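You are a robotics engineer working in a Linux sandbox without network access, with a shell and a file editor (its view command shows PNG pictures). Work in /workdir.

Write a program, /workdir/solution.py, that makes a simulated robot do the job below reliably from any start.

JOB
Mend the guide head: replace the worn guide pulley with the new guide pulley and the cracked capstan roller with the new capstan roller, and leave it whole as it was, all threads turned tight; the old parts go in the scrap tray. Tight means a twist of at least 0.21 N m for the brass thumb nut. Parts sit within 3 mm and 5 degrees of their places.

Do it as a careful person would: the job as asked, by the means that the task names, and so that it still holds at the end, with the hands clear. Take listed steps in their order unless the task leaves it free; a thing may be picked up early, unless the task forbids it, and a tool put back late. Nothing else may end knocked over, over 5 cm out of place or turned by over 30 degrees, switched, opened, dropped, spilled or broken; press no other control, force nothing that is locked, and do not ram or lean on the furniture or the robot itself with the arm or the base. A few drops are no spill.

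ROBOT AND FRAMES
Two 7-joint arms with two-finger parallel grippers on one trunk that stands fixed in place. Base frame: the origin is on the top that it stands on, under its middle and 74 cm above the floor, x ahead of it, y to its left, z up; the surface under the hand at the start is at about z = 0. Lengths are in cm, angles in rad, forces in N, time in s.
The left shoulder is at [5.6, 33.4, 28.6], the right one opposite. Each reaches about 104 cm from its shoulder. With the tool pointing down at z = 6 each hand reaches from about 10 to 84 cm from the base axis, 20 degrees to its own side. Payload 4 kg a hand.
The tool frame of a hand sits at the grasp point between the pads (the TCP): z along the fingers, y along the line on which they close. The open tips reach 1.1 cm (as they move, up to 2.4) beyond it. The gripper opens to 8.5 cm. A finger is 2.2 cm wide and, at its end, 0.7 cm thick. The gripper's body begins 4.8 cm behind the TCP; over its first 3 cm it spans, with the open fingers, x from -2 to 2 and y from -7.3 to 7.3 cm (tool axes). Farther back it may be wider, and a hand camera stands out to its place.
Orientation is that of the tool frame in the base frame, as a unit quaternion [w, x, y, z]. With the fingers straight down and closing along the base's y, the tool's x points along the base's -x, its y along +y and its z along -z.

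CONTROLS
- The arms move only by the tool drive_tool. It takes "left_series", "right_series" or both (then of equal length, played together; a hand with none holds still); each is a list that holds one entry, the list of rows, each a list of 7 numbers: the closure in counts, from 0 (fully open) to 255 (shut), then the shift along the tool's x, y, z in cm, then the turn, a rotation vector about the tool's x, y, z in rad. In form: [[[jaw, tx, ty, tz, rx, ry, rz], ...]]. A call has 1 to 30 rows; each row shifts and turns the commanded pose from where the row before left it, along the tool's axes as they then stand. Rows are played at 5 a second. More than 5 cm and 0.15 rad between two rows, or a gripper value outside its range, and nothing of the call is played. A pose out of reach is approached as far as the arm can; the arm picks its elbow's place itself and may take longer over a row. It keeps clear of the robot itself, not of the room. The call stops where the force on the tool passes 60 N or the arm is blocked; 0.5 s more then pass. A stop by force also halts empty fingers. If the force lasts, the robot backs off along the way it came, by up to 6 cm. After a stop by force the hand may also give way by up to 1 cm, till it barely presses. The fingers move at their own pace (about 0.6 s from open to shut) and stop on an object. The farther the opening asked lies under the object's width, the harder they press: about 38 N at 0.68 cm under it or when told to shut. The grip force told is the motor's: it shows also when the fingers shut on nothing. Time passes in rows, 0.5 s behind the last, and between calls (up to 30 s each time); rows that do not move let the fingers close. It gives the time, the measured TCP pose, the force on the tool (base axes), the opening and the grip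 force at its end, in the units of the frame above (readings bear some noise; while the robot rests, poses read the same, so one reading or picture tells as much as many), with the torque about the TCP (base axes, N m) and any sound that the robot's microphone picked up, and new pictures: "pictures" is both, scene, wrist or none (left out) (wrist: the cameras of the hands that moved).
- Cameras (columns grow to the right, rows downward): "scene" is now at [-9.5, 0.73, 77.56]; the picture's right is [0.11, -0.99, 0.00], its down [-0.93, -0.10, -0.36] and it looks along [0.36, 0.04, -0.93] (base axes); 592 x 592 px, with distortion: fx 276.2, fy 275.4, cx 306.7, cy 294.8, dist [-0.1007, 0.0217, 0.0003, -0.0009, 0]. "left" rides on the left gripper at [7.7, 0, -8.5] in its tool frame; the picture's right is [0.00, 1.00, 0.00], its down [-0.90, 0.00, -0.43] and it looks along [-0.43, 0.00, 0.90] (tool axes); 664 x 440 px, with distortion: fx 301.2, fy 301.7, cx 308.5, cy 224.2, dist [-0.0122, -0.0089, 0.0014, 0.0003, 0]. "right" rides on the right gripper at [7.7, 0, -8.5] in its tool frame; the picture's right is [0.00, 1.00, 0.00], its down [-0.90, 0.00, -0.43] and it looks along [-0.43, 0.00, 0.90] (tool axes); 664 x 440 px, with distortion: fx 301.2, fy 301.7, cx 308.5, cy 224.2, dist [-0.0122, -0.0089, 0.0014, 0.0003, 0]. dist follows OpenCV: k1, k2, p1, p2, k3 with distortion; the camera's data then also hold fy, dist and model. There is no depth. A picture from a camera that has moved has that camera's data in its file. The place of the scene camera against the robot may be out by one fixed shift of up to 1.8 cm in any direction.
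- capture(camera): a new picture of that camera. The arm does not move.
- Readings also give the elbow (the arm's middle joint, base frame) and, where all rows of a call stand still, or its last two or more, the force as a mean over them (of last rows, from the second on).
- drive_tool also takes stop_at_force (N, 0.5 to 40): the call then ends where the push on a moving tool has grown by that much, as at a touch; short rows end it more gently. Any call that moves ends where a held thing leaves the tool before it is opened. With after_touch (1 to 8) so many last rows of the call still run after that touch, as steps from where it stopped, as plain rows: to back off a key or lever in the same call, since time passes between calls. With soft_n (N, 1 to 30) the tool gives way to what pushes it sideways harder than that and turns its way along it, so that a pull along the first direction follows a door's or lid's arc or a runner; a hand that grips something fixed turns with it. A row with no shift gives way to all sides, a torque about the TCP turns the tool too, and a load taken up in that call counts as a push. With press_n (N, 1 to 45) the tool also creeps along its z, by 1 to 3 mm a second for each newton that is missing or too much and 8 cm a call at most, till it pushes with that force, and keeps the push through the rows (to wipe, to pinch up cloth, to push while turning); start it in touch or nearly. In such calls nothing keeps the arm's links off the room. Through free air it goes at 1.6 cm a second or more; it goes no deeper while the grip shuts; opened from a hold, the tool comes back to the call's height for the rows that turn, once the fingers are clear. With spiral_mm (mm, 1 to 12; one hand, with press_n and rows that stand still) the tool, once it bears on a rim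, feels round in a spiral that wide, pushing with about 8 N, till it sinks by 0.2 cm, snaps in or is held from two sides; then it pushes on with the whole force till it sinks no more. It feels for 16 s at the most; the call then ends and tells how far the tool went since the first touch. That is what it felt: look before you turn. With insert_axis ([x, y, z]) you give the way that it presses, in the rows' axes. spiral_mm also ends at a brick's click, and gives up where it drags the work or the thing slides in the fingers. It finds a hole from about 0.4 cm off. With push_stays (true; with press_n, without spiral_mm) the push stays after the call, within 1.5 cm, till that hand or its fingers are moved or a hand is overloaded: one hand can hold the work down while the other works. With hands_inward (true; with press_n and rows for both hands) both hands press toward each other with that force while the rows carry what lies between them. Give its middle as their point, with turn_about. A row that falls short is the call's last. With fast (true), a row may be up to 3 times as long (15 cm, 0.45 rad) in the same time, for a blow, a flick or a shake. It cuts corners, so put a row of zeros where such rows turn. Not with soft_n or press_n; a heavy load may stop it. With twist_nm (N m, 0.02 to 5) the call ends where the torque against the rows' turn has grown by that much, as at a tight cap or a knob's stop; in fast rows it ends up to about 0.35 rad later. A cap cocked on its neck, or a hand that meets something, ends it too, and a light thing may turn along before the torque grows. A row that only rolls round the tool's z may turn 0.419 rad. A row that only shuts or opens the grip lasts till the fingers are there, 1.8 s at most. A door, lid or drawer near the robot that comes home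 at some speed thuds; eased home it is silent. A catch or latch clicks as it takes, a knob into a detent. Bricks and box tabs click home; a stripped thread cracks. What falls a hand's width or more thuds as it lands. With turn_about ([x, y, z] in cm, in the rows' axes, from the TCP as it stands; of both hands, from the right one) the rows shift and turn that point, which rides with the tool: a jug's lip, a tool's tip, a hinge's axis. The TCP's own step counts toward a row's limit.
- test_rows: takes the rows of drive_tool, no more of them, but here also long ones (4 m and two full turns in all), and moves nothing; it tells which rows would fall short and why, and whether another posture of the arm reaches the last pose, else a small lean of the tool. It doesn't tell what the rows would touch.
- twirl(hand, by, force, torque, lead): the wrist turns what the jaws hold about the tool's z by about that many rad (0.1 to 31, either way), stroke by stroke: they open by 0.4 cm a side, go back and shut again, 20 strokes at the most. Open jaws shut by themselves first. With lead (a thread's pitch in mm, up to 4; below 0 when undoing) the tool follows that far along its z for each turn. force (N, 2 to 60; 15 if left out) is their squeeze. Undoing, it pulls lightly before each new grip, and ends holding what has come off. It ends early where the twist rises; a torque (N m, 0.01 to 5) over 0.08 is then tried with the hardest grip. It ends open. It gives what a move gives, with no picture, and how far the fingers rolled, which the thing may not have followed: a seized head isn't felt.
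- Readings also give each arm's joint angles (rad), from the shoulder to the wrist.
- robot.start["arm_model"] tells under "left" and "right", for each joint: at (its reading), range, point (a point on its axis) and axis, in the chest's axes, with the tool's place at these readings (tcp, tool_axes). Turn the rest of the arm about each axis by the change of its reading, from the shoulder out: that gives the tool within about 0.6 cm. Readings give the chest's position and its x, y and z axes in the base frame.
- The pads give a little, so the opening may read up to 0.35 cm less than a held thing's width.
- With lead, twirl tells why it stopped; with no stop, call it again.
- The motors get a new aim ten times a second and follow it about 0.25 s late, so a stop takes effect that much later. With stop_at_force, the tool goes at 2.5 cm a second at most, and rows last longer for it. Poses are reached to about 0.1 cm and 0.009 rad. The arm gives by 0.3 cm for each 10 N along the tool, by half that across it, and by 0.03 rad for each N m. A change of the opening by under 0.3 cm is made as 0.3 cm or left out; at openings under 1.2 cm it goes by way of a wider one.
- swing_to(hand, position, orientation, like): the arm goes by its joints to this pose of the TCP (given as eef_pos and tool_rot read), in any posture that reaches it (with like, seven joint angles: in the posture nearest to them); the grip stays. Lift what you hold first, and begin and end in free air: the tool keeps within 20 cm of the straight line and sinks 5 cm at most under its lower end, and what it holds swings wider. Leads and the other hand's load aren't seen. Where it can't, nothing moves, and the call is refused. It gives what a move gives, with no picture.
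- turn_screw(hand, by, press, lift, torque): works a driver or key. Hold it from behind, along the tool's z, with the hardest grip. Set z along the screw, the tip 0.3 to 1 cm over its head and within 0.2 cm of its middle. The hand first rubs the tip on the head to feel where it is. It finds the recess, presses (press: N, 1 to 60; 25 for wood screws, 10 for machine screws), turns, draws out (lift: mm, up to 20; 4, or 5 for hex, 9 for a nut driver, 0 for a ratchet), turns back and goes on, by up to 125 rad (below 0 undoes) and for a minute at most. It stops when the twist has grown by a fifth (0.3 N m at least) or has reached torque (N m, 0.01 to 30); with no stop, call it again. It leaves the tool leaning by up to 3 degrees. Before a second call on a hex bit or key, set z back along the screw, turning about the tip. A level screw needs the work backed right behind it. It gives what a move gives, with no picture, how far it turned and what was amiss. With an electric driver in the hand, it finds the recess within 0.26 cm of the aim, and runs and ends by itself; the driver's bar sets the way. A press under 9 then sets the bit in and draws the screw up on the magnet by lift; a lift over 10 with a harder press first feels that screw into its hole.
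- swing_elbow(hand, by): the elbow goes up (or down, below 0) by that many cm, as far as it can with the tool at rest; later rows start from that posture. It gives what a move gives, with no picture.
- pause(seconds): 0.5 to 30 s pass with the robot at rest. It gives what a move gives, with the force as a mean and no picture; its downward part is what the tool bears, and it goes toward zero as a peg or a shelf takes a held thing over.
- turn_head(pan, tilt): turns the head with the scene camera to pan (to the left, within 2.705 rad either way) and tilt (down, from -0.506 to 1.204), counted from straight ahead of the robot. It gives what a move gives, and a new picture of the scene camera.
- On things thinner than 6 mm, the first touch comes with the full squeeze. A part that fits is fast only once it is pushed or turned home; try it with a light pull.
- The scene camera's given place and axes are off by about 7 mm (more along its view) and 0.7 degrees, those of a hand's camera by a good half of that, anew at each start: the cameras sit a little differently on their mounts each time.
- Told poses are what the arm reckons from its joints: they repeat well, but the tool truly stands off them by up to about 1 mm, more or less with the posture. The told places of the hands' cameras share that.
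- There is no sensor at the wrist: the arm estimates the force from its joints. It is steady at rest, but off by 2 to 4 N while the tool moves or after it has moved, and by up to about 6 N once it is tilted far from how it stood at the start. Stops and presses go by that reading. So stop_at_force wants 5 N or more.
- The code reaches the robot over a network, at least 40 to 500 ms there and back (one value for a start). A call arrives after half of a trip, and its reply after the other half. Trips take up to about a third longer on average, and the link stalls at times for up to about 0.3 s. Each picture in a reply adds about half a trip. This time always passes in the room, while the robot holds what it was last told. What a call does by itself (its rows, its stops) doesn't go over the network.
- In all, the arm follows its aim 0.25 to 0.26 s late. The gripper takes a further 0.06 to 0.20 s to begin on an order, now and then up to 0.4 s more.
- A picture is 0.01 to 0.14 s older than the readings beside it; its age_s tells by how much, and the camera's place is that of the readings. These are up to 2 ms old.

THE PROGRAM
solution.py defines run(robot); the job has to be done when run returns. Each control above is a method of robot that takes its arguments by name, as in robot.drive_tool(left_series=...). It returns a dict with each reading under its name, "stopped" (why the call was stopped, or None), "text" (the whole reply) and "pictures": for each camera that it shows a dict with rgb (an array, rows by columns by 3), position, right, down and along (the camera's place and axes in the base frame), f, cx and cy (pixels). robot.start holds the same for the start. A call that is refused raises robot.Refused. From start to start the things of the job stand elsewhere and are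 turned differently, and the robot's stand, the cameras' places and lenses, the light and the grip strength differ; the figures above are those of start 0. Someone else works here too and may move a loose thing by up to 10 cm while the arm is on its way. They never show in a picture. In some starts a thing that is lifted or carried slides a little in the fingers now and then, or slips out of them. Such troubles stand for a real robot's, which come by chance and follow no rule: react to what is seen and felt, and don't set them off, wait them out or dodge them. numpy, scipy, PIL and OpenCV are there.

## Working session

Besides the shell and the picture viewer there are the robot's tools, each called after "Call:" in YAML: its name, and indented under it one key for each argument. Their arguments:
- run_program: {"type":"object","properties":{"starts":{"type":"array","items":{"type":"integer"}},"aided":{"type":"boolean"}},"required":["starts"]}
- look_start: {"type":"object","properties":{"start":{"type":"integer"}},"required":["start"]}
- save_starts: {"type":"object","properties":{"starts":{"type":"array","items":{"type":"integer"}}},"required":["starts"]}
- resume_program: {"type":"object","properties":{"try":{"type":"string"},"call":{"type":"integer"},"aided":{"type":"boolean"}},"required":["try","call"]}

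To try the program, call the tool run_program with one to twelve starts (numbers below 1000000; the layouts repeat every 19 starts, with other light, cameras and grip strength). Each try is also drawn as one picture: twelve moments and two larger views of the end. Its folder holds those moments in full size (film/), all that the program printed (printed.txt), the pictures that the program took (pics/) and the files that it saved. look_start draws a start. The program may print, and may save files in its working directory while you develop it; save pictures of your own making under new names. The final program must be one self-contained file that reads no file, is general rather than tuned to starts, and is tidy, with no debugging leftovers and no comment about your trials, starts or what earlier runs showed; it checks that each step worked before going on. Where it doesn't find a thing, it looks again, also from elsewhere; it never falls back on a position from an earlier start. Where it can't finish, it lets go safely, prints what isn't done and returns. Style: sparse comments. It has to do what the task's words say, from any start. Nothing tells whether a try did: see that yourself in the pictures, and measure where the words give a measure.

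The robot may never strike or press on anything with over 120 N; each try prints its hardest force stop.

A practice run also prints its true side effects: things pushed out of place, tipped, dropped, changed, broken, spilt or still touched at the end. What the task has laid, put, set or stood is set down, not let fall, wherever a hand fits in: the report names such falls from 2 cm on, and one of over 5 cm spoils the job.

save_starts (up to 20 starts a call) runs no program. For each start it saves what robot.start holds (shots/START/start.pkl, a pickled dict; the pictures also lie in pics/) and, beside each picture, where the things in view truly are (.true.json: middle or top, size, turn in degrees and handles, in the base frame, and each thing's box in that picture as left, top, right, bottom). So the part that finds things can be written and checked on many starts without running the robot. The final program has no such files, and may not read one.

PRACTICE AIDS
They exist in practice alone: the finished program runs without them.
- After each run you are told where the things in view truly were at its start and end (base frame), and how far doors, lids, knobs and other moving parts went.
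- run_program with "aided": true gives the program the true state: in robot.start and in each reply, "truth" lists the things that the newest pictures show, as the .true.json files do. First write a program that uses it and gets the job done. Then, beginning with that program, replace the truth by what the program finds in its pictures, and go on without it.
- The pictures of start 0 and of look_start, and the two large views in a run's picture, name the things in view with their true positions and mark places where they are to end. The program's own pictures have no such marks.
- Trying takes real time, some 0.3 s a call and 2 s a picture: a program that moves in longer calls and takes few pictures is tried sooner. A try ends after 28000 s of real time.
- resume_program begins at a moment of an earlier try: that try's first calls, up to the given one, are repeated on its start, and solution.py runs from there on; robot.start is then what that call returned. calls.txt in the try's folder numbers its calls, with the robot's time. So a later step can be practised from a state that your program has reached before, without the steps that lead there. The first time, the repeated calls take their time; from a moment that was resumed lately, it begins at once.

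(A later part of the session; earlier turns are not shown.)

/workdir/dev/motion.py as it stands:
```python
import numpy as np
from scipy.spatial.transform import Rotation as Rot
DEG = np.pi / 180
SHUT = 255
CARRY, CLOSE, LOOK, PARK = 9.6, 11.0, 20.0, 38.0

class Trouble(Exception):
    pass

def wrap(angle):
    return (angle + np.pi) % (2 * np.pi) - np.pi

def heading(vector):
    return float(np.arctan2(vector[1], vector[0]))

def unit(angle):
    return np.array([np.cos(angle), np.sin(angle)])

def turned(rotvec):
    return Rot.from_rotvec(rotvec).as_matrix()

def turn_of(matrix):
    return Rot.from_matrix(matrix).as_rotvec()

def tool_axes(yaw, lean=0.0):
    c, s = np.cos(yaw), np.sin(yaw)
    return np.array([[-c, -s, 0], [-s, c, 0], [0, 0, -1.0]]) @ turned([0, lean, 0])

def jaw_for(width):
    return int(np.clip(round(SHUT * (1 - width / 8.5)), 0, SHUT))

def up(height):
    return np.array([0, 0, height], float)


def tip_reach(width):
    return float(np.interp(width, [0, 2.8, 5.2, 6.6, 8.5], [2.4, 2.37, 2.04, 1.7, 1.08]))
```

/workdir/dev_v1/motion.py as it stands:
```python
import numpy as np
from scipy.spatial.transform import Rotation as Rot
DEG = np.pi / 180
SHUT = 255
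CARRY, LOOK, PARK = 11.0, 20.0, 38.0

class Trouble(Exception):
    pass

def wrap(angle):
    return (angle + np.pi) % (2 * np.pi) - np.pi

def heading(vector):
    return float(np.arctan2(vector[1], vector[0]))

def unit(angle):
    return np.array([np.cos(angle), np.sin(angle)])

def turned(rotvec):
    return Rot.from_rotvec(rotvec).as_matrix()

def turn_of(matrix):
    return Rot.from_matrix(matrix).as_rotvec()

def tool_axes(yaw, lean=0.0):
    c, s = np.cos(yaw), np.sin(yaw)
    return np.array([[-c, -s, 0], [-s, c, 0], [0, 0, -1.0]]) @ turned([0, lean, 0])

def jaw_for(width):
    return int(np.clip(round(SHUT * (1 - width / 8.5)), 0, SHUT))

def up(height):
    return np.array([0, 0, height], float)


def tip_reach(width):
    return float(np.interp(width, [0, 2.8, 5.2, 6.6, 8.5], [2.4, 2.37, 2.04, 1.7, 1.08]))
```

```bash
cd /workdir/dev; cat vision.py
```

```text
import itertools
from collections import namedtuple

import cv2
import numpy as np
from scipy import ndimage
from scipy.optimize import least_squares
from motion import *

# Sizes in cm. A part's own frame has its origin in the middle of its foot.
SCREWS = np.array([[a * 10.5, b * 3.4, 0.88] for a in (-1, 1) for b in (-1, 1)])
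SCREW_RINGS = (0.17, 0.41, 0.62), (0.2, 1, 0)
HUB_RINGS = (0.45, 0.62, 0.92, 1.1), (None, 1, 0, 1)
PIN_PITCH, STUD_PITCH = 5.8, 10.0


def grid(centre, reach, height, cell):
    steps = np.arange(-round(reach / cell), round(reach / cell) + 1) * cell
    return np.stack(np.broadcast_arrays(centre[0] + steps[:, None], centre[1] + steps, float(height)), -1)


class View:
    """A picture with its camera; `fix` corrects the camera's told place and axes."""

    def __init__(self, picture, fix):
        rgb = np.asarray(picture['rgb'], np.float32)[..., :3]
        pixels = rgb[::6, ::6].reshape(-1, 3)
        pale = pixels[np.ptp(pixels, axis=1) < 0.3 * pixels.max(1)]
        ranked = pale[np.argsort(pale.sum(1))]
        self.rgb = rgb / np.median(ranked[len(ranked) // 3:], axis=0)
        u, _, vt = np.linalg.svd(np.array([picture['right'], picture['down'], picture['along']], float).T)
        self.told = np.array(picture['position'], float), u @ vt
        self.focal = np.array([picture['f'], picture.get('fy', picture['f'])])
        self.middle = np.array([picture['cx'], picture['cy']])
        self.lens = np.array(picture.get('dist', np.zeros(5)), float)
        self.adjust(fix)

    def adjust(self, fix):
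        self.eye = self.told[0] + self.told[1] @ fix[:3]
        self.axes = self.told[1] @ turned(fix[3:])
        return self

    def project(self, points):
        local = (np.asarray(points, float) - self.eye) @ self.axes
        depth = np.maximum(local[..., 2], 1e-3)
        x, y = local[..., 0] / depth, local[..., 1] / depth
        r = x * x + y * y
        k1, k2, p1, p2, k3 = self.lens
        gain = 1 + r * (k1 + r * (k2 + r * k3))
        pixels = np.stack([x * gain + 2 * p1 * x * y + p2 * (r + 2 * x * x),
                           y * gain + p1 * (r + 2 * y * y) + 2 * p2 * x * y], -1) * self.focal + self.middle
        pixels[r > 3] = -1e3
        return pixels

    def sees(self, points, margin=3):
        pixels = self.project(points)
        return np.all((pixels > margin) & (pixels < np.array(self.rgb.shape[1::-1]) - 1 - margin), -1)

    def sample(self, pixels):
        pixels = pixels.astype(np.float32)
        colours = cv2.remap(self.rgb, pixels[..., 0], pixels[..., 1], cv2.INTER_CUBIC, borderMode=cv2.BORDER_REPLICATE)
        return np.maximum(colours, 0)

    def colours(self, points):
        return self.sample(self.project(points)[None])[0]

    def plan(self, centre, reach, height, cell):
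        """The picture laid onto a level plane, and the points of its cells."""
        points = grid(centre, reach, height, cell)
        return self.sample(self.project(points)), points


def grey(rgb):
    return rgb.mean(-1)


def warmth(rgb):
    return (rgb[..., 0] - rgb[..., 2]) / (rgb[..., 0] + rgb[..., 2] + 0.15)


def brassiness(rgb):
    return warmth(rgb) + np.clip(rgb[..., 0] - 1.1, 0, 0.4)


def blueness(rgb):
    return -warmth(rgb)


def redness(rgb):
    return (rgb[..., 0] - rgb[..., 1]) / (rgb[..., 0] + rgb[..., 1] + 0.15)


def likeness(image, radii, levels, cell):
    """Correlation of every spot of a plan with a pattern of rings; a first level of None is left open."""
    steps = np.arange(-int(radii[-1] / cell), int(radii[-1] / cell) + 1) * cell
    r = np.hypot(steps[:, None], steps)
    mask = (r <= radii[-1]) & ((r >= radii[0]) | (levels[0] is not None))
    levels = [levels[1] if levels[0] is None else levels[0], *levels[1:]]
    pattern = sum((outer - inner) * np.clip((r - radius) / (1.5 * cell) + 0.5, 0, 1)
                  for radius, inner, outer in zip(radii, levels, levels[1:]))
    pattern = (pattern - pattern[mask].mean()) / pattern[mask].std()
    weights = mask / mask.sum()
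    image = image.astype(float)
    mean, square, product = (cv2.filter2D(a, -1, b) for a, b in
                             ((image, weights), (image * image, weights), (image, weights * pattern)))
    return product / np.sqrt(np.maximum(square - mean * mean, 0) + 0.03 ** 2)


def peaks(view, score, points, least, most=12):
    """Local maxima of a score, best first, placed between the cells."""
    cell = points[1, 0, 0] - points[0, 0, 0]
    tops = (score == ndimage.maximum_filter(score, max(3, int(1.5 / cell)))) & (score > least)
    tops[[0, -1]] = tops[:, [0, -1]] = False
    found = []
    for i, j in sorted(np.argwhere(tops), key=lambda at: -score[tuple(at)]):
        point = points[i, j].copy()
        for axis, (a, b, c) in enumerate((score[i - 1:i + 2, j], score[i, j - 1:j + 2])):
            point[axis] += cell * 0.5 * (a - c) / min(a - 2 * b + c, -1e-6)
        if view.sees(point, 8):
            found.append((point, float(score[i, j])))
    return found[:most]


def patches(mask, points, lengths, widths):
    """Oblong patches of a mask within the given sizes, as (centre, heading, length) of the long side."""
    labels, count = ndimage.label(ndimage.binary_opening(mask))
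    found = []
    for label in range(1, count + 1):
        centre, size, angle = cv2.minAreaRect(points[labels == label][:, :2].astype(np.float32))
        if lengths[0] < max(size) < lengths[1] and widths[0] < min(size) < widths[1]:
            found.append((np.array(centre), (angle + 90 * (size[1] > size[0])) * DEG, max(size)))
    return found


def placed(pose, local):
    """Points of a level thing whose pose is (x, y, heading)."""
    return np.asarray(local, float) @ turned([0, 0, pose[2]]).T + [pose[0], pose[1], 0]


def find_screws(view, pose, reach):
    found = []
    for index, guess in enumerate(placed(pose, SCREWS)):
        image, points = view.plan(guess, reach + 0.6, guess[2], 0.04)
        for point, _ in peaks(view, likeness(grey(image), *SCREW_RINGS, 0.04), points, 0.8, 1):
            if np.linalg.norm(point - guess) < reach:
                found.append((view, index, view.project(point)))
    return found


def ring(radius, height, count=40, along=0.0):
    normals = np.array([[*unit(a), 0] for a in np.arange(count) * 2 * np.pi / count])
    return radius * normals + [along, 0, height], normals


def rim(half, corner):
    sides = []
    for axis in (0, 1):
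        across = half[1 - axis] - corner
        for sign in (-1, 1):
            normal = sign * np.eye(3)[axis]
            sides += [(half[axis] * normal + t * np.eye(3)[1 - axis], normal)
                      for t in np.linspace(-across, across, max(5, int(across * 4)))]
    return tuple(np.array(a) for a in zip(*sides))


# An outline has a row for each point: its place, its tangent, its outward direction, and whether
# the shape's tone rises (1), falls (-1) or just changes (0) that way.
def edge(points, normals, sense, face=0):
    return np.column_stack([points, np.cross(up(1), normals), normals + up(face), np.full(len(points), sense)])


def prism(eye, points, normals, foot, top, sense):
    facing = np.sum(normals * (eye - points), 1) > 0
    return np.vstack([edge(points + up(height), normals, sense, face)[facing != (face * (eye[2] - height) > 0)]
                      for height, face in ((foot, -1), (top, 1))])


def cylinder(eye, radius, foot, top, sense):
    rows, offset = [prism(eye, *ring(radius, 0, int(radius * 20 + 20)), foot, top, sense)], np.linalg.norm(eye[:2])
    if offset > max(abs(eye[2]), radius):
        for side in (-1, 1):
            normal = np.append(unit(heading(eye) + side * np.arccos(radius / offset)), 0)
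            rows += [[*(radius * normal + up(z)), *up(1), *normal, sense] for z in np.arange(foot + 0.2, top - 0.1, 0.2)]
    return np.vstack(rows)


def open_face(eye, height):
    """The heights of those faces of a flat part that the eye sees at a fair angle."""
    return [z for z, face in ((0, -1), (height, 1)) if face * (eye[2] - z) > 0.3 * np.linalg.norm(eye)]


def hub_outline(eye):
    return np.vstack([np.empty((0, 10))] + [edge(*ring(radius, z), sense) for z in open_face(eye, 2.2)
                                            for radius, sense in ((0.624, -1), (0.92, 1))])


def roller_outline(radius):
    return lambda eye: np.vstack([cylinder(eye, radius, 0, 2.2, 0), hub_outline(eye)[::2]])


def nut_top(eye):
    return edge(*ring(1.28, 1.5, 60), 0)


def nut_outline(eye):
    rows = [cylinder(eye, 1.35, 0.5, 1.47, -1)]
    collar = cylinder(eye, 0.8, 0, 0.5, 0)
    collar = collar[collar[:, 2] < 0.5]
    if eye[2] > 0.5:
        points = collar[:, :3]
        through = points + (eye - points) * (0.5 - points[:, 2:]) / (eye[2] - points[:, 2:])
        collar = collar[np.linalg.norm(through[:, :2], axis=1) > 1.55]
    for z in open_face(eye, 1.5):
        top = nut_top(eye)[::2]
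        rows.append(top[top[:, 6:9] @ eye > 0.25 * np.linalg.norm(eye)] if z else edge(*ring(0.3, 0, 12), 0))
    return np.vstack([*rows, collar])


def bar_outline(eye):
    holes = [edge(*ring(0.425, z, 20, k * PIN_PITCH), 0) for z in open_face(eye, 1.0) for k in (-1, 0, 1)]
    return np.vstack([prism(eye, *rim((11.4, 1.2), 0.3), 0, 0.95, -1), *holes])


def tray_outline(eye):
    return prism(eye, *rim((8.0, 6.0), 1.5), 0, 3.5, -1)


# A footprint is a box of half sides `half`, rounded by `radius`; `grip` is the TCP's height over the foot.
# `outline` holds the crisp edges of a part that lies flat, `body` all that shows from any side.
Shape = namedtuple('Shape', 'half radius height width grip outline body tone')
NUT = Shape((0, 0), 1.4, 1.5, 2.7, 2.6, nut_top, nut_outline, brassiness)
PULLEY = Shape((0, 0), 2.4, 2.2, 4.72, 2.4, hub_outline, roller_outline(2.37), grey)
CAPSTAN = Shape((0, 0), 2.6, 2.2, 5.12, 2.4, hub_outline, roller_outline(2.58), grey)
BAR = Shape((10.2, 0), 1.2, 1.0, 2.4, 2.55, bar_outline, bar_outline, blueness)
TRAY = Shape((7.0, 5.0), 1.0, 3.5, None, None, tray_outline, tray_outline, redness)


def middle_of(shape, origin, axes):
    return origin + axes[:, 2] * shape.height / 2


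def hang_of(shape, axes):
    """How far a part's lowest point lies under its origin."""
    return shape.half[0] * abs(axes[2, 0]) + shape.radius * np.hypot(*axes[2, :2]) - min(0, axes[2, 2] * shape.height)


def draw_outline(view, origin, axes, outline):
    """The rows of an outline that are in the picture, their pixels, and the outward directions there."""
    rows = outline(axes.T @ (view.eye - origin))
    rows = rows[view.sees(origin + rows[:, :3] @ axes.T)]
    pixels, ahead, outside = (view.project(origin + (rows[:, :3] + 0.02 * step) @ axes.T)
                              for step in (0, rows[:, 3:6], rows[:, 6:9]))
    across = (ahead - pixels)[:, ::-1] * [1, -1] / np.linalg.norm(ahead - pixels + 1e-9, axis=1)[:, None]
    return rows, pixels, across * np.sign(np.sum(across * (outside - pixels), 1))[:, None]


def trace_edges(view, origin, axes, outline, tone, reach):
    """For each point of an outline: the picture's normal, the edge found along it, and whether there is one."""
    rows, pixels, across = draw_outline(view, origin, axes, outline)
    if len(rows) < 12:
        return None
    sense, along = rows[:, 9:], across[:, ::-1] * [1, -1]
    offsets = np.arange(-reach - 1.5, reach + 1.6, 0.5)
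    strip = pixels[:, None] + offsets[:, None] * across[:, None]
    colours = np.mean([view.sample(strip + k * along[:, None]) for k in (-1, 0, 1)], 0)
    tones = tone(colours)
    right_way = np.clip(sense * (tones[:, 4:] - tones[:, :-4]) / 0.04, 0, 1)
    slope = np.abs(colours[:, 4:] - colours[:, :-4]).mean(-1) * np.where(sense == 0, 1, right_way)
    offsets = offsets[2:-2]
    best = 1 + np.argmax((slope * np.exp(-0.5 * (offsets / reach) ** 2))[:, 1:-1], 1)
    a, b, c = (slope[np.arange(len(best)), best + k] for k in (-1, 0, 1))
    shift = offsets[best] + 0.5 * np.clip(0.5 * (a - c) / np.minimum(a - 2 * b + c, -1e-6), -1, 1)
    return view, rows[:, :3], across, pixels + shift[:, None] * across, (b > 0.04) & (b >= np.maximum(a, c))


Fit = namedtuple('Fit', 'origin axes agreement points')


def fit_outline(views, origin, axes, outline, tone, spread, frame=np.eye(3), reaches=(6, 3, 2)):
    """Moves a pose till its outline lies on the pictures' edges. `spread` is the leeway of the three
    shifts and three turns in `frame`. Tells what share of how many points agrees."""
    spread = np.array(spread, float)
    free = spread > 0

    def pose(values):
        change = np.zeros(6)
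        change[free] = values * spread[free]
        return origin + frame @ change[:3], turned(frame @ change[3:]) @ axes

    def misses(values):
        where, how = pose(values)
        return np.concatenate([np.sum((view.project(where + local @ how.T) - edges) * across, 1)
                               for view, local, across, edges, _ in traces])

    values = np.zeros(free.sum())
    for reach in reaches:
        traces = list(filter(None, (trace_edges(view, *pose(values), outline, tone, reach) for view in views)))
        if not traces:
            return Fit(origin, axes, 0.0, 0)
        strong = np.concatenate([trace[-1] for trace in traces])
        values = least_squares(lambda v: np.append(misses(v)[strong], 0.5 * v), values,
                               loss='soft_l1' if reach > 3 else 'cauchy', f_scale=0.6).x
    return Fit(*pose(values), float(np.mean(strong & (np.abs(misses(values)) < 1.0))), len(strong))


def edge_nearness(view):
    """For each of twelve directions, how near each pixel is to an edge that faces that way."""
    image = cv2.GaussianBlur(np.sqrt(view.rgb), (0, 0), 0.9)
    slopes = np.stack(np.gradient(image, axis=(1, 0)))
    channel = np.argmax(np.hypot(*slopes), -1)
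    dx, dy = np.take_along_axis(slopes, channel[None, ..., None], -1)[..., 0]
    edges = cv2.Canny(np.int16(dx * 1e4), np.int16(dy * 1e4), 80, 160, L2gradient=True) > 0
    facing = np.arctan2(dy, dx)
    gaps = [cv2.distanceTransform(np.uint8(~edges | (np.abs(np.cos(facing - k * np.pi / 12)) < 0.95)), cv2.DIST_L2, 3)
            for k in range(12)]
    return np.exp(-0.5 * (np.minimum(gaps, 20) / 2.2) ** 2)


def disc_poses(views, shape, centre, reach, floors, taken):
    """Likely poses of a round part that lies anyhow near a point but at none of the places taken, best first."""
    centre = np.append(centre[:2], 0)
    spots = grid(centre, reach, 0, 0.25).reshape(-1, 3)
    nearness, poses = [edge_nearness(view) for view in views], []
    for tilt in np.arange(0, 181 if shape is NUT else 91, 15) * DEG:
        count = max(1, round(np.sin(tilt) * 24))
        for turn in np.arange(count) * 2 * np.pi / count:
            axes = turned(up(turn)) @ turned([0, tilt, 0])
            for floor in floors:
                rest = np.append(-axes[:2, 2] * shape.height / 2, floor + hang_of(shape, axes))
                middles = middle_of(shape, spots + rest, axes)
                score = -1e3 * np.sum(np.linalg.norm(middles[:, None] - taken, axis=2) < 1.5, 1)
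                for view, near in zip(views, nearness):
                    _, pixels, across = draw_outline(view, centre + rest, axes, shape.body)
                    moved = pixels[::2] + (view.project(spots + rest) - view.project(centre + rest))[:, None]
                    at = np.clip(np.round(moved), 0, np.array(near.shape[:0:-1]) - 1).astype(int)
                    way = np.round(np.arctan2(across[::2, 1], across[::2, 0]) * 12 / np.pi).astype(int) % 12
                    score += np.sum(near[way, at[..., 1], at[..., 0]] - 0.4, 1)
                poses.append((score.max(), spots[np.argmax(score)] + rest, axes))
    return [pose[1:] for pose in sorted(poses, key=lambda pose: -pose[0])]


def bar_poses(views, centre):
    """Likely poses of the bar as it lies anyhow, from the lines of sight to its ends."""
    rays = []
    for view in views:
        image, points = view.plan(centre, 22, 1.0, 0.15)
        for xy, turn, length in patches(blueness(image) > 0.2, points, (18, 30), (0.8, 5))[:1]:
            half = length / 2 * unit(turn)
            if rays and half @ (rays[0][1][1] - rays[0][1][0])[:2] < 0:
                half = -half
            rays.append((view.eye, [np.append(xy + sign * half, 1.0) for sign in (-1, 1)]))
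    if len(rays) < 2:
        return []
    ends = []
    for end in (0, 1):
        ways = [(points[end] - eye) / np.linalg.norm(points[end] - eye) for eye, points in rays]
        planes = [np.eye(3) - np.outer(way, way) for way in ways]
        ends.append(np.linalg.lstsq(sum(planes), sum(plane @ ray[0] for plane, ray in zip(planes, rays)), rcond=None)[0])
    span = ends[1] - ends[0]
    level = turned(up(heading(span))) @ turned([0, -np.arctan2(span[2], np.hypot(*span[:2])), 0])
    rolled = [level @ turned([roll * DEG, 0, 0]) for roll in (0, 30, -30, 60, -60, 90)]
    return [(np.mean(ends, 0) - axes[:, 2] * BAR.height / 2, axes) for axes in rolled]


def bare_table(image, near, known=False):
    """The cells of a plan that show known things or the open table top, which fills most of the cells `near`."""
    smooth = np.log(cv2.GaussianBlur(image, (0, 0), 1.0) + 0.05)
    change = smooth - np.median(smooth[near], axis=0)
    slope = np.hypot(*np.gradient(grey(smooth)))
    plain = (np.ptp(change, axis=-1) < 0.07) & (grey(change) > -0.6) & (grey(change) < 0.15) & (slope < 0.05)
    labels, _ = ndimage.label(ndimage.binary_opening(plain | known, np.ones((3, 3)), iterations=2))
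    return (labels > 0) & (labels == np.argmax(np.bincount(labels[near & (labels > 0)], minlength=1)))


def colour_name(colours):
    red, green, blue = np.log(np.median(colours, axis=0) + 0.05)
    if red - blue < 0.14:
        return 'white' if red > -0.5 and red - blue > -0.25 else 'other'
    if red - green > 0.4 and red > -0.55:
        return 'orange'
    return 'yellow' if green - blue > 0.8 * (red - green) and red > -0.9 else 'brown'


def seek_plate(view, guess, reach):
    """The plate's pose from the pattern of its corner screws, or None."""
    image, points = view.plan(guess, reach + 12, SCREWS[0, 2], 0.06)
    spots = np.array([point for point, _ in peaks(view, likeness(grey(image), *SCREW_RINGS, 0.06), points, 0.65, 30)])
    poses = []
    for a, b in itertools.permutations(spots, 2):
        turn = heading(b - a)
        if abs(np.linalg.norm(b - a) - 2 * SCREWS[-1, 0]) < 1.0 and np.cos(turn - guess[2]) > 0:
            for across in SCREWS[:2, 1]:
                pose = np.append((a + b)[:2] / 2 + across * unit(turn + np.pi / 2), guess[2] + wrap(turn - guess[2]))
                misses = np.linalg.norm(placed(pose, SCREWS)[:, None] - spots, axis=2).min(1)
                poses.append((np.minimum(misses, 0.7).sum(), np.sum(misses < 0.5), pose))
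    _, count, pose = min(poses, key=lambda entry: entry[0], default=(0, 0, None))
    return pose if count >= 3 else None


def fit_plate(sightings, pose, fix, calibrate=False):
    """The plate's pose, and if asked the camera's correction too, from sightings of its screws."""
    def misses(values):
        screws = placed(values[:3], SCREWS)
        return np.concatenate([view.adjust(values[3:] if calibrate else fix).project(screws[index]) - pixel
                               for view, index, pixel in sightings])

    start = np.append(pose, fix) if calibrate else pose
    leeway = np.array([3, 3, 0.1, 0.5, 0.5, 0.5, 0.008, 0.008, 0.008])[:len(start)]
    values = start
    for loss in ('soft_l1', 'cauchy'):
        values = least_squares(lambda v: np.append(misses(v), 0.3 * (v - start) / leeway), values,
                               loss=loss, f_scale=0.5, x_scale=leeway).x
    return values[:3], values[3:] if calibrate else fix, float(np.percentile(np.abs(misses(values)), 75))


def sight(view, shape, centre, reach, floor):
    """Rough poses of things of this shape that lie flat on a floor, as (origin, axes, colour)."""
    top = floor + shape.height
    if shape is BAR:
        image, points = view.plan(centre, reach + 12, top, 0.15)
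        return [(np.append(xy, floor), turned([0, 0, turn]), 'blue')
                for xy, turn, _ in patches(blueness(image) > 0.2, points, (19, 26), (1.6, 4.5))]
    if shape is NUT:
        image, points = view.plan(centre, reach + 2, top - 0.3, 0.1)
        score = likeness(np.minimum(brassiness(image), 0.4), (1.4, 2.0), (1, 0), 0.1)
    else:
        image, points = view.plan(centre, reach + 1, top, 0.07)
        score = likeness(grey(image), *HUB_RINGS, 0.07)
    body = ring(0.6 if shape is NUT else 1.7, 0)[0]
    return [(np.append(point[:2], floor), np.eye(3), colour_name(view.colours(point + body)))
            for point, _ in peaks(view, score, points, 0.55)]
```

```bash
cd /workdir/dev; sed -n 1,440p job.py
```

```text
from hand import *

ROLLER_SEAT, BAR_SEAT, NUT_SEAT = 1.2, 3.6, 4.6
PIN_TOP, STUD_TOP, THREAD_TOP = 4.3, 5.3, 5.2
PLATE_TOP, TRAY_FLOOR = 0.8, 0.4
LEAD = 0.1 / (2 * np.pi)
STROKE, FIRST_STROKE = 265 * DEG, 250 * DEG
TIGHT = 0.3
LEANS = np.array([0, -15, 15, -25, 30, -35, 45, 60]) * DEG

Grip = namedtuple('Grip', 'cost room hand turn lean opening')


class Part:
    """`seat` is its place in the plate's frame, `pos` and `axes` where it lies while it is loose.
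    It counts as `fallen` till it has been seen to lie flat."""

    def __init__(self, name, shape, colour, seat, mounted):
        self.name, self.shape, self.colour, self.mounted = name, shape, colour, mounted
        self.seat = np.array(seat, float)
        self.pos, self.axes, self.fallen = None, np.eye(3), False


def box_gap(points, origin, turn, half, radius):
    """Level distance of points from a rounded box, below zero inside."""
    beyond = np.abs((points[..., :2] - origin[:2]) @ turned(up(turn))[:2, :2]) - half
    return np.linalg.norm(np.maximum(beyond, 0), axis=-1) + np.minimum(beyond.max(-1), 0) - radius


def hand_balls(opening):
    """The gripper as balls in the tool frame: x, y, z, radius."""
    tip, side = tip_reach(opening), opening / 2
    finger = [(0.6, side + 0.4, tip - 0.5, 0.6), (-0.6, side + 0.4, tip - 0.5, 0.6), (0, side + 0.9, tip - 2.5, 1.2),
              (0, side + 1.6, tip - 5, 1.5), (0, side / 2 + 3.4, -6, 2.0)]
    body = [(0, 0, -10, 4.5), (7.7, 0, -9.5, 3.5), (0, 0, -18, 5.0), (0, 0, -28, 5.0)]
    return np.array([(x, sign * y, z, r) for x, y, z, r in finger for sign in (-1, 1)] + body)


def grasp_point(shape, origin, axes, rot):
    """Where the TCP goes to take a part, with the lowest corner of the fingers just over its lowest point."""
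    fingers, middle = rot[:, 2], middle_of(shape, origin, axes)
    height = origin[2] - hang_of(shape._replace(half=(0, 0)), axes) \
        + shape.grip * -fingers[2] + 1.1 * np.linalg.norm(fingers[:2])
    return middle - fingers * max((middle[2] - height) / fingers[2], shape.grip - shape.height / 2 - 0.35)


def span_of(shape, axes, rot):
    """The opening at which fingers turned like this stop on a part."""
    return shape.height if abs(rot[:, 1] @ axes[:, 2]) > 0.7 else shape.width


def tilt_of(axes):
    return float(np.arccos(np.clip(axes[2, 2], -1, 1)))


def resting_leans(shape, axes):
    """For a part with these axes in the tool frame, the leans to set it down with, as (cost, lean), best first.
    It should come to lie flat; failing that, it should at least stand on its edge."""
    if shape is BAR:
        level = np.arctan(axes[2, 0] / axes[0, 0])
        return [(1.2 * abs(level), level)]
    upright, options = np.arctan2(axes[0, 2], -axes[2, 2]), []
    for lean in set(np.clip(wrap(upright + np.arange(-180, 180, 15) * DEG), LEANS.min(), LEANS.max())):
        tilt = tilt_of(tool_axes(0, lean) @ axes) / DEG
        tilt = tilt if shape is NUT else min(tilt, 180 - tilt)
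        cost = tilt / 20 if tilt < 32 else 3.5 + abs(tilt - 90) / 10 if abs(tilt - 90) < 13 else 8
        options.append((cost + 1.2 * abs(lean), lean))
    return sorted(options)


class Job:
    def __init__(self, robot):
        self.robot = robot
        self.hands = [Hand(robot, 'right'), Hand(robot, 'left')]
        self.hand = self.worker = self.hands[0]
        self.plate = self.tray = self.table = None
        self.scene_fix = np.zeros(6)
        self.clutter = []
        self.nuts = [Part('brass thumb nut', NUT, 'yellow', (end * STUD_PITCH, 0, NUT_SEAT), True) for end in (1, -1)]
        self.bar = Part('bridge bar', BAR, 'blue', (0, 0, BAR_SEAT), True)
        self.worn = Part('worn guide pulley', PULLEY, 'yellow', (PIN_PITCH, 0, ROLLER_SEAT), True)
        self.sound = Part('sound guide pulley', PULLEY, 'white', (-PIN_PITCH, 0, ROLLER_SEAT), True)
        self.cracked = Part('cracked capstan roller', CAPSTAN, 'brown', (0, 0, ROLLER_SEAT), True)
        self.pulley = Part('new guide pulley', PULLEY, 'white', self.worn.seat, False)
        self.capstan = Part('new capstan roller', CAPSTAN, 'orange', self.cracked.seat, False)
        self.parts = [*self.nuts, self.bar, self.worn, self.sound, self.cracked, self.pulley, self.capstan]

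    # ---- Where things are

    def seat_of(self, part):
        return placed(self.plate, part.seat)

    def pose_of(self, part):
        return (self.seat_of(part), turned(up(self.plate[2]))) if part.mounted else (part.pos, part.axes)

    def others(self, part):
        """The parts other than this one whose places are known."""
        return [other for other in self.parts
                if other not in (part, self.hand.held) and (other.mounted or other.pos is not None)]

    def tray_gap(self, points):
        return box_gap(points, self.tray, self.tray[2], TRAY.half, TRAY.radius)

    def plate_gap(self, points):
        return box_gap(points, self.plate, self.plate[2], (11.8, 4.5), 0)

    def floor_at(self, point):
        return TRAY_FLOOR if self.tray_gap(point) < 0 else PLATE_TOP if self.plate_gap(point) < 0 else 0.0

    def room_at(self, points):
        """The level distances from all fixed obstacles and from the large ones."""
        corner, cell, room = self.table
        cells = np.clip(np.round((points[..., :2] - corner) / cell).astype(int), 0, room.shape[1] - 1)
        return room[:, cells[..., 0], cells[..., 1]]

    def clearance(self, points, radii, but):
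        """The least gap between sets of balls and all that stands on the table."""
        gaps = [(self.plate_gap(points), PLATE_TOP), (np.abs(self.tray_gap(points)) - 0.2, TRAY.height)]
        gaps += [(box_gap(points, spot, 0, (0, 0), 2.6), 2.2) for spot in self.clutter]
        for along, radius, top in ((STUD_PITCH, 0.8, STUD_TOP), (PIN_PITCH, 0.5, PIN_TOP), (0, 0.5, PIN_TOP)):
            gaps += [(box_gap(points, placed(self.plate, (x, 0, 0)), 0, (0, 0), radius), top) for x in {along, -along}]
        for part in self.others(but):
            origin, axes = self.pose_of(part)
            gaps.append((box_gap(points, origin, heading(axes[:, 0]), part.shape.half, part.shape.radius),
                         origin[2] + part.shape.height))
        least = np.min([np.where(points[..., 2] > top, np.hypot(np.maximum(gap, 0), points[..., 2] - top), gap)
                        for gap, top in gaps], axis=0)
        return np.min(np.minimum(least, self.room_at(points)[0]) - radii, axis=-1)

    # ---- Looking

    def use(self, hand):
        if hand is not self.hand:
            self.hand.park()
            self.hand = hand
        return hand

    def overview(self, pan=0.0, tilt=1.2):
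        return View(self.robot.turn_head(pan=pan, tilt=tilt)['pictures']['scene'], self.scene_fix)

    def look_over(self, point, height=LOOK, wrist=None):
        """A hand camera's picture of a point, from as nearly above it as the arm has reach and room."""
        hand, point = self.hand, point[:2]
        if self.table:
            way = np.linspace(self.plate[:2], point, 60)
            point = way[np.argmax(np.append(self.room_at(way[1:])[1] < 11.5, True))]
        radius = hand.radius(point)
        spot = np.append(hand.shoulder + (point - hand.shoulder) * np.clip(radius, 26, 66) / radius, height)
        if wrist is None:
            wrist = np.clip(hand.wrist_for(spot, hand.attitude()[0]), -2.2, 2.2) if 22 < radius < 66 else 0.0
        lean = 0.0 if radius < 66 else 20 * DEG * np.sign(np.cos(wrist))
        if not hand.held:
            hand.jaw = 0
        hand.travel(spot, hand.yaw_for(spot, wrist), lean)
        return hand.look()

    def survey(self):
        """Finds the guide head, the tray and the new parts, and calibrates the working hand's camera."""
        for hand in self.hands[::-1]:
            hand.park()
        for pan, tilt in ((0.0, 1.2), (0.5, 1.1), (-0.5, 1.1), (0.0, 0.9)):
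            scene = self.overview(pan, tilt)
            image, points = scene.plan((30, 0), 45, NUT_SEAT, 0.25)
            bars = patches(blueness(image) > 0.2, points, (14, 26), (1.3, 4.5))
            for xy, turn, _ in sorted(bars, key=lambda bar: np.linalg.norm(bar[0] - (25, 0)))[:2]:
                if self.confirm_plate(np.append(xy, turn)):
                    self.scene_fix = np.append(scene.told[1].T @ np.append(self.plate[:2] - xy, 0), np.zeros(3))
                    self.calibrate()
                    return self.map_table(scene.adjust(self.scene_fix))
        raise Trouble('the guide head was not found')

    def confirm_plate(self, guess):
        studs = placed(guess, [nut.seat for nut in self.nuts])
        self.worker = min(self.hands, key=lambda hand: np.sum(np.maximum(np.abs(hand.radius(studs) - 45) - 24, 0)))
        hand = self.use(self.worker)
        if abs(hand.wrist_for(guess, guess[2])) > np.pi / 2:
            guess[2] += np.pi
        for wrist in (hand.wrist_for(guess, guess[2]), 0.0, 2.0):
            self.plate = seek_plate(self.look_over(guess, 22, wrist), guess, 6)
            if self.plate is not None:
                return True
        hand.park()
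        return False

    def end_view(self, end):
        """The two screws of one end of the plate, seen with the hand as it is turned for its work there."""
        self.hand.travel(placed(self.plate, (end * SCREWS[-1, 0] + 2.0, 0, CLOSE)), self.plate[2])
        view = self.hand.look()
        return view, find_screws(view, self.plate, 1.2)

    def calibrate(self):
        hand, sightings, views = self.worker, [], []
        sweep = -np.sign(hand.wrist_for(self.plate, self.plate[2]))
        for wrist, height in ((-2.2, 14), (-2.2, 22), (0.0, 21), (1.1, 16), (2.2, 22)):
            views.append(self.look_over(self.plate, height, sweep * wrist))
            sightings += find_screws(views[-1], self.plate, 1.5)
        for end in (1, -1):
            view, screws = self.end_view(end)
            views.append(view)
            sightings += screws
        if len(sightings) < 12:
            raise Trouble('too few of the plate\'s screws were seen')
        self.plate, hand.fix, miss = fit_plate(sightings, self.plate, hand.fix, calibrate=True)
        if miss > 0.7:
            raise Trouble('the hand camera could not be calibrated')
        flanks = np.array([(x, y, 2.2) for x in (-0.6, 0, 0.6) for y in (-1.9, 1.9)])
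        warmer = 0.0
        for view in views:
            ends = [placed(self.plate, part.seat + flanks) for part in (self.worn, self.sound)]
            if view.adjust(hand.fix).sees(np.vstack(ends)).all():
                warmer += np.median(warmth(view.colours(ends[0]))) - np.median(warmth(view.colours(ends[1])))
        if warmer < 0:
            self.worn.seat, self.sound.seat = self.sound.seat, self.worn.seat
        self.pulley.seat = self.worn.seat

    def map_table(self, scene):
        """Places the tray and the new parts, and keeps all else that isn't bare table as fixed obstacles."""
        self.tray = self.seek_tray(scene, self.plate, 45)
        for offset in ((0, 22), (0, -22), (-15, 0)):
            if self.tray is None:
                self.tray = self.seek_tray(self.look_over(self.plate[:2] + offset, 30), self.plate, 40)
        if self.tray is None:
            raise Trouble('the scrap tray was not found')
        cell = 0.5
        image, points = scene.plan(self.plate, 55, 0, cell)
        foot, middle, top = (points + (scene.eye - points) * height / scene.eye[2] for height in (0, 3, 6))
        known = (self.plate_gap(top) < 0) | (self.plate_gap(foot) < 2.5)
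        known |= (self.tray_gap(foot) < 2.5) | (self.tray_gap(middle) < 2.5)
        for part in (self.pulley, self.capstan):
            part.pos = next(iter(self.hints(scene, part)), None)
            for level in (foot, middle) if part.pos is not None else ():
                known |= box_gap(level, part.pos, 0, (0, 0), part.shape.radius) < 2.5
        free = bare_table(image, np.linalg.norm(points[..., :2] - self.plate[:2], axis=-1) < 25, known)
        room = [ndimage.distance_transform_edt(~ndimage.binary_opening(~free, np.ones((size, size)))) * cell
                for size in (3, 15)]
        self.table = points[0, 0, :2], cell, np.array(room)

    def seek_tray(self, view, centre, reach):
        image, points = view.plan(centre, reach, 2.5, 0.25)
        found = patches(redness(image) > 0.45, points, (13, 22), (9, 17))
        if not found:
            return None
        xy, turn, _ = min(found, key=lambda patch: np.linalg.norm(patch[0] - centre[:2]))
        fit = fit_outline([view], np.append(xy, 0), turned(up(turn)), TRAY.outline, TRAY.tone, (1, 1, 0, 0, 0, 0.1))
        return np.append(fit.origin[:2], heading(fit.axes[:, 0]))

    def hints(self, view, part):
        """Where a picture shows something like a part, likeliest first."""
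        shape = part.shape
        if shape is BAR:
            image, points = view.plan(self.plate, 48, 1.0, 0.2)
            found = [xy for xy, _, _ in patches(blueness(image) > 0.2, points, (8, 30), (0.8, 5))]
            return [np.append(xy, 0) for xy in sorted(found, key=lambda xy: np.linalg.norm(xy - self.plate[:2]))[:4]]
        image, points = view.plan(self.plate, 55, shape.height, 0.3)
        lit = np.maximum(grey(image), 0.85)
        tone = np.minimum(lit, 1.2) - warmth(image) if part.colour == 'white' else np.minimum(brassiness(image), 0.4)
        radii, levels = ((1.4, 2.6), (1, 0)) if shape is NUT else ((1.1, shape.radius, shape.radius + 1.3), (None, 1, 0))
        found = []
        for point, score in peaks(view, likeness(tone, radii, levels, 0.3), points, 0.35, 60):
            colour = colour_name(view.colours(point + ring(0.5 if shape is NUT else 1.7, 0)[0]))
            around = np.log(view.colours(point + ring(shape.radius + 2.0, 0)[0]) + 0.05)
            on_table = np.mean((np.ptp(around, axis=1) < 0.1) & (grey(around) < 0.17))
            if colour == part.colour and not self.belongs_to_other(point, part, 2.5):
                found.append((score + on_table - 0.004 * np.linalg.norm(point[:2] - self.plate[:2]), point))
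        return [np.append(point[:2], 0) for _, point in sorted(found, key=lambda entry: -entry[0])[:4]]

    def belongs_to_other(self, point, part, within=1.5):
        return any(np.linalg.norm(self.pose_of(other)[0][:2] - point[:2]) < within
                   for other in self.others(part) if other.colour == part.colour)

    def spot(self, view, part, centre, reach):
        """Looks for a part that lies flat near a point, and notes its pose if it is there."""
        shape, found = part.shape, []
        for origin, axes, colour in sight(view, shape, centre, reach, self.floor_at(centre)):
            expected = part.pos is not None and np.linalg.norm(origin[:2] - part.pos[:2]) < 1.0
            if not (colour == part.colour or expected) or self.belongs_to_other(origin, part):
                continue
            ray = view.eye - origin - up(shape.height)
            origin += ray * (self.floor_at(origin) - origin[2]) / ray[2]
            if axes[:, 0] @ part.axes[:, 0] < 0:
                axes = axes * [-1, -1, 1]
            fit = fit_outline([view], origin, axes, shape.outline, shape.tone, (0.6, 0.6, 0, 0, 0, 0.05 * (shape is BAR)))
            if fit.agreement > 0.55:
                found.append(fit)
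        if found:
            best = max(found, key=lambda fit: fit.agreement - 0.02 * np.linalg.norm(fit.origin[:2] - centre[:2]))
            part.pos, part.axes = best.origin, best.axes
        return bool(found)

    def study(self, part, point, reach):
        """Looks from three sides for a part that may lie anyhow near a point, and notes its pose if it is there."""
        shape, facing = part.shape, turned(up(self.hand.attitude()[0]))
        views = [self.look_over(point + facing @ offset, 26 if shape is BAR else 16)
                 for offset in ((-3, 8, 0), (-3, -8, 0), (6, 0, 0))]
        if shape is BAR:
            poses = bar_poses(views, point)
        else:
            heaped = min(self.plate_gap(point), self.tray_gap(point)) < reach + 1
            taken = [middle_of(other.shape, *self.pose_of(other)) for other in self.others(part)]
            poses = disc_poses(views, shape, point, reach, np.arange(0, 5.3 if heaped else 1.1, 0.75), np.array(taken))
        spread = (0.5, 0.5, 0.5, 0.3, 0.3, 0.1 * (shape is BAR))
        fits = [fit_outline(views, origin, axes, shape.body, shape.tone, spread, axes, (5, 3, 2))
                for origin, axes in poses[:12]]
        fits = [fit for fit in fits if fit.agreement > 0.45 and fit.points > 100 and self.has_colour(views, part, fit)]
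        if not fits:
            return False
        origin, axes, _, _ = max(fits, key=lambda fit: (fit.agreement - 0.35) * fit.points)
        if shape is not NUT and axes[2, 2] < 0:
            origin, axes = origin + axes[:, 2] * shape.height, axes * [1, -1, -1]
        gap = origin[2] - hang_of(shape, axes) - self.floor_at(origin)
        part.fallen = tilt_of(axes) > (2.5 if shape is BAR else 8) * DEG or gap > 0.4
        part.pos, part.axes = origin - up(gap if gap < 0.4 else 0), axes
        if not part.fallen:
            part.pos[2], part.axes = self.floor_at(origin), turned(up(heading(axes[:, 0])))
        return True

    def has_colour(self, views, part, fit):
        inside = fit.origin + ring(0.7 * part.shape.radius, part.shape.height * 0.6)[0] @ fit.axes.T
        colour = colour_name(np.vstack([view.colours(inside) for view in views]))
        return part is self.bar or colour == part.colour or {colour, part.colour} == {'yellow', 'brown'}

    def find(self, part):
        """Looks where a loose part was last seen, then where the head camera suggests, then all over."""
        def places():
            if part.pos is not None:
                yield part.pos, 26 if part.fallen else LOOK
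            self.hand.park()
            for point in self.hints(self.overview(), part)[:3]:
                yield point, LOOK
            for x, y in ((-12, 0), (-12, 20), (5, 20), (5, 0), (5, -22), (-12, -22)):
                yield self.plate + (x, y, 0), 28

        studied = []
        for point, height in places():
            try:
                self.use(self.worker if self.worker.radius(point) < 75 else min(self.hands, key=lambda h: h.radius(point)))
                view = self.look_over(point, height)
                if not part.fallen and self.spot(view, part, point, 14):
                    return
                suspects = [(hint, 3) for hint in self.hints(view, part)[:2]] + [(point, 6)] * (point is part.pos)
                for suspect, reach in sorted(suspects, key=lambda entry: self.room_at(entry[0])[1] == 0):
                    if reach > 3 or all(np.linalg.norm(suspect - before) > 2 for before in studied):
                        studied.append(suspect)
                        if self.study(part, suspect, reach):
                            return
            except Trouble:
                self.hand.rise(LOOK)
        raise Trouble('it was not found')

    def measure_plate(self, part):
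        """Takes the plate's pose anew from the screws nearest to a part's seat."""
        ends = (1, -1) if abs(part.seat[0]) < 1 else (np.sign(part.seat[0]),)
        for height in (22, 26, None):
            seen = [self.end_view(end)[1] for end in ends]
            if min(map(len, seen)) >= 2:
                pose, _, miss = fit_plate(sum(seen, []), self.plate, self.hand.fix)
                if miss < 1.0:
                    self.plate = pose
                    return
            if height:
                pose = seek_plate(self.look_over(self.plate, height), self.plate, 12)
                self.plate = self.plate if pose is None else pose
        raise Trouble('the plate could not be measured')

    def inspect(self):
        """Measures how the held part sits in the fingers; its depth is kept unless it has clearly slid."""
        hand = self.hand
        view, shape = hand.look(), hand.held.shape
        offset, axes = hand.hold

        def fit(slide, depth):
            return fit_outline([view], hand.pos + hand.rot @ (offset + slide), hand.rot @ axes, shape.outline,
                               shape.tone, (0.4, 0.06, depth, 0.02, 0.1, 0.02 * (shape is BAR)), hand.rot)

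        best = fit(0, 0.25)
        for slide in ((0.5, 0, 0), (-0.5, 0, 0), (0, 0, 0.6), (1, 0, 0), (-1, 0, 0), (0, 0, 1.2)):
            if best.agreement < 0.85:
                best = max(best._replace(points=1), fit(slide, 0.25)._replace(points=0),
                           key=lambda fit: fit.agreement + 0.03 * fit.points)
        slide = hand.rot.T @ (best.origin - hand.pos) - offset
        if abs(slide[2]) < 0.15:
            best = fit(slide * [1, 1, 0], 0)
        if best.agreement > 0.5:
            hand.hold = hand.rot.T @ (best.origin - hand.pos), hand.rot.T @ best.axes
        return best.agreement > 0.5

    def check_seated(self, part):
        hand, seat, shape = self.hand, self.seat_of(part), part.shape
        hand.jaw = 0
        hand.travel(np.append(seat[:2], CLOSE + 2), hand.attitude()[0])
        fit = fit_outline([hand.look()], seat, turned(up(self.plate[2])), shape.outline, shape.tone,
                          (0.3, 0.3, 0, 0, 0, 0.02 * (shape is BAR)))
        return fit.agreement > 0.35 and np.linalg.norm(fit.origin - seat) < 0.3

    # ---- Taking and setting down

    def grip(self, part, origin, axes):
        hand, shape = self.hand, part.shape
        hand.set_jaws(SHUT)
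        if abs(hand.width - span_of(shape, axes, hand.rot)) > 0.3:
            raise Trouble('the fingers did not close on it')
        offset = hand.rot.T @ (origin - hand.pos)
        offset[1] -= hand.rot[:, 1] @ (middle_of(shape, origin, axes) - hand.pos)
        hand.held, hand.hold, hand.span = part, (offset, hand.rot.T @ axes), hand.width

    def release(self):
        hand, part = self.hand, self.hand.held
        offset, axes = hand.hold
        part.pos = hand.pos + hand.rot @ offset
        part.axes = turned(up(heading(hand.rot @ axes[:, 0])))
        hand.held = None
        hand.set_jaws(jaw_for(part.shape.width + 1.2))
        hand.rise()

    def bearing_of(self, part):
        """The yaw that grips of a loose part are counted from, and the turns from it that take it squarely."""
        if part is self.bar:
            return heading(part.axes[:, 0]), (0, 180)
        if abs(part.axes[2, 2]) > np.cos(12 * DEG):
            return self.plate[2], range(-180, 180, 15)
        return heading(part.axes[:, 2]), (0, 180, 90, -90) if abs(part.axes[2, 2]) < 0.25 else (0, 180)

    def grips(self, part):
        """The ways to take a loose part, best first: with room round the fingers, and fit to lay it flat."""
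        shape, options = part.shape, []
        bearing, turns = self.bearing_of(part)
        for lean, turn in itertools.product(LEANS, turns):
            yaw = bearing + turn * DEG
            rot = tool_axes(yaw, lean)
            point = grasp_point(shape, part.pos, part.axes, rot)
            effort = 1.6 * abs(lean) + 0.002 * abs(turn) + resting_leans(shape, rot.T @ part.axes)[0][0]
            for hand, slack in itertools.product(self.hands, (2.0, 1.0)):
                if 24.3 < hand.radius(point - 31 * rot[:, 2]) < 70 and abs(hand.wrist_for(point, yaw)) < 2.7:
                    opening = span_of(shape, part.axes, rot) + slack
                    balls = hand_balls(opening)
                    room = self.clearance(point + balls[:, :3] @ rot.T, balls[:, 3], part)
                    cost = effort + 2.5 * (hand is not self.worker) + 1.5 * (2 - slack) \
                        + 8 * max(0.2 - room, 0) + 2 * max(1.0 - room, 0) + 0.2 * max(2.5 - room, 0)
                    options.append(Grip(cost, room, hand, turn * DEG, lean, opening))
        return sorted(options, key=lambda grip: grip.cost)
```

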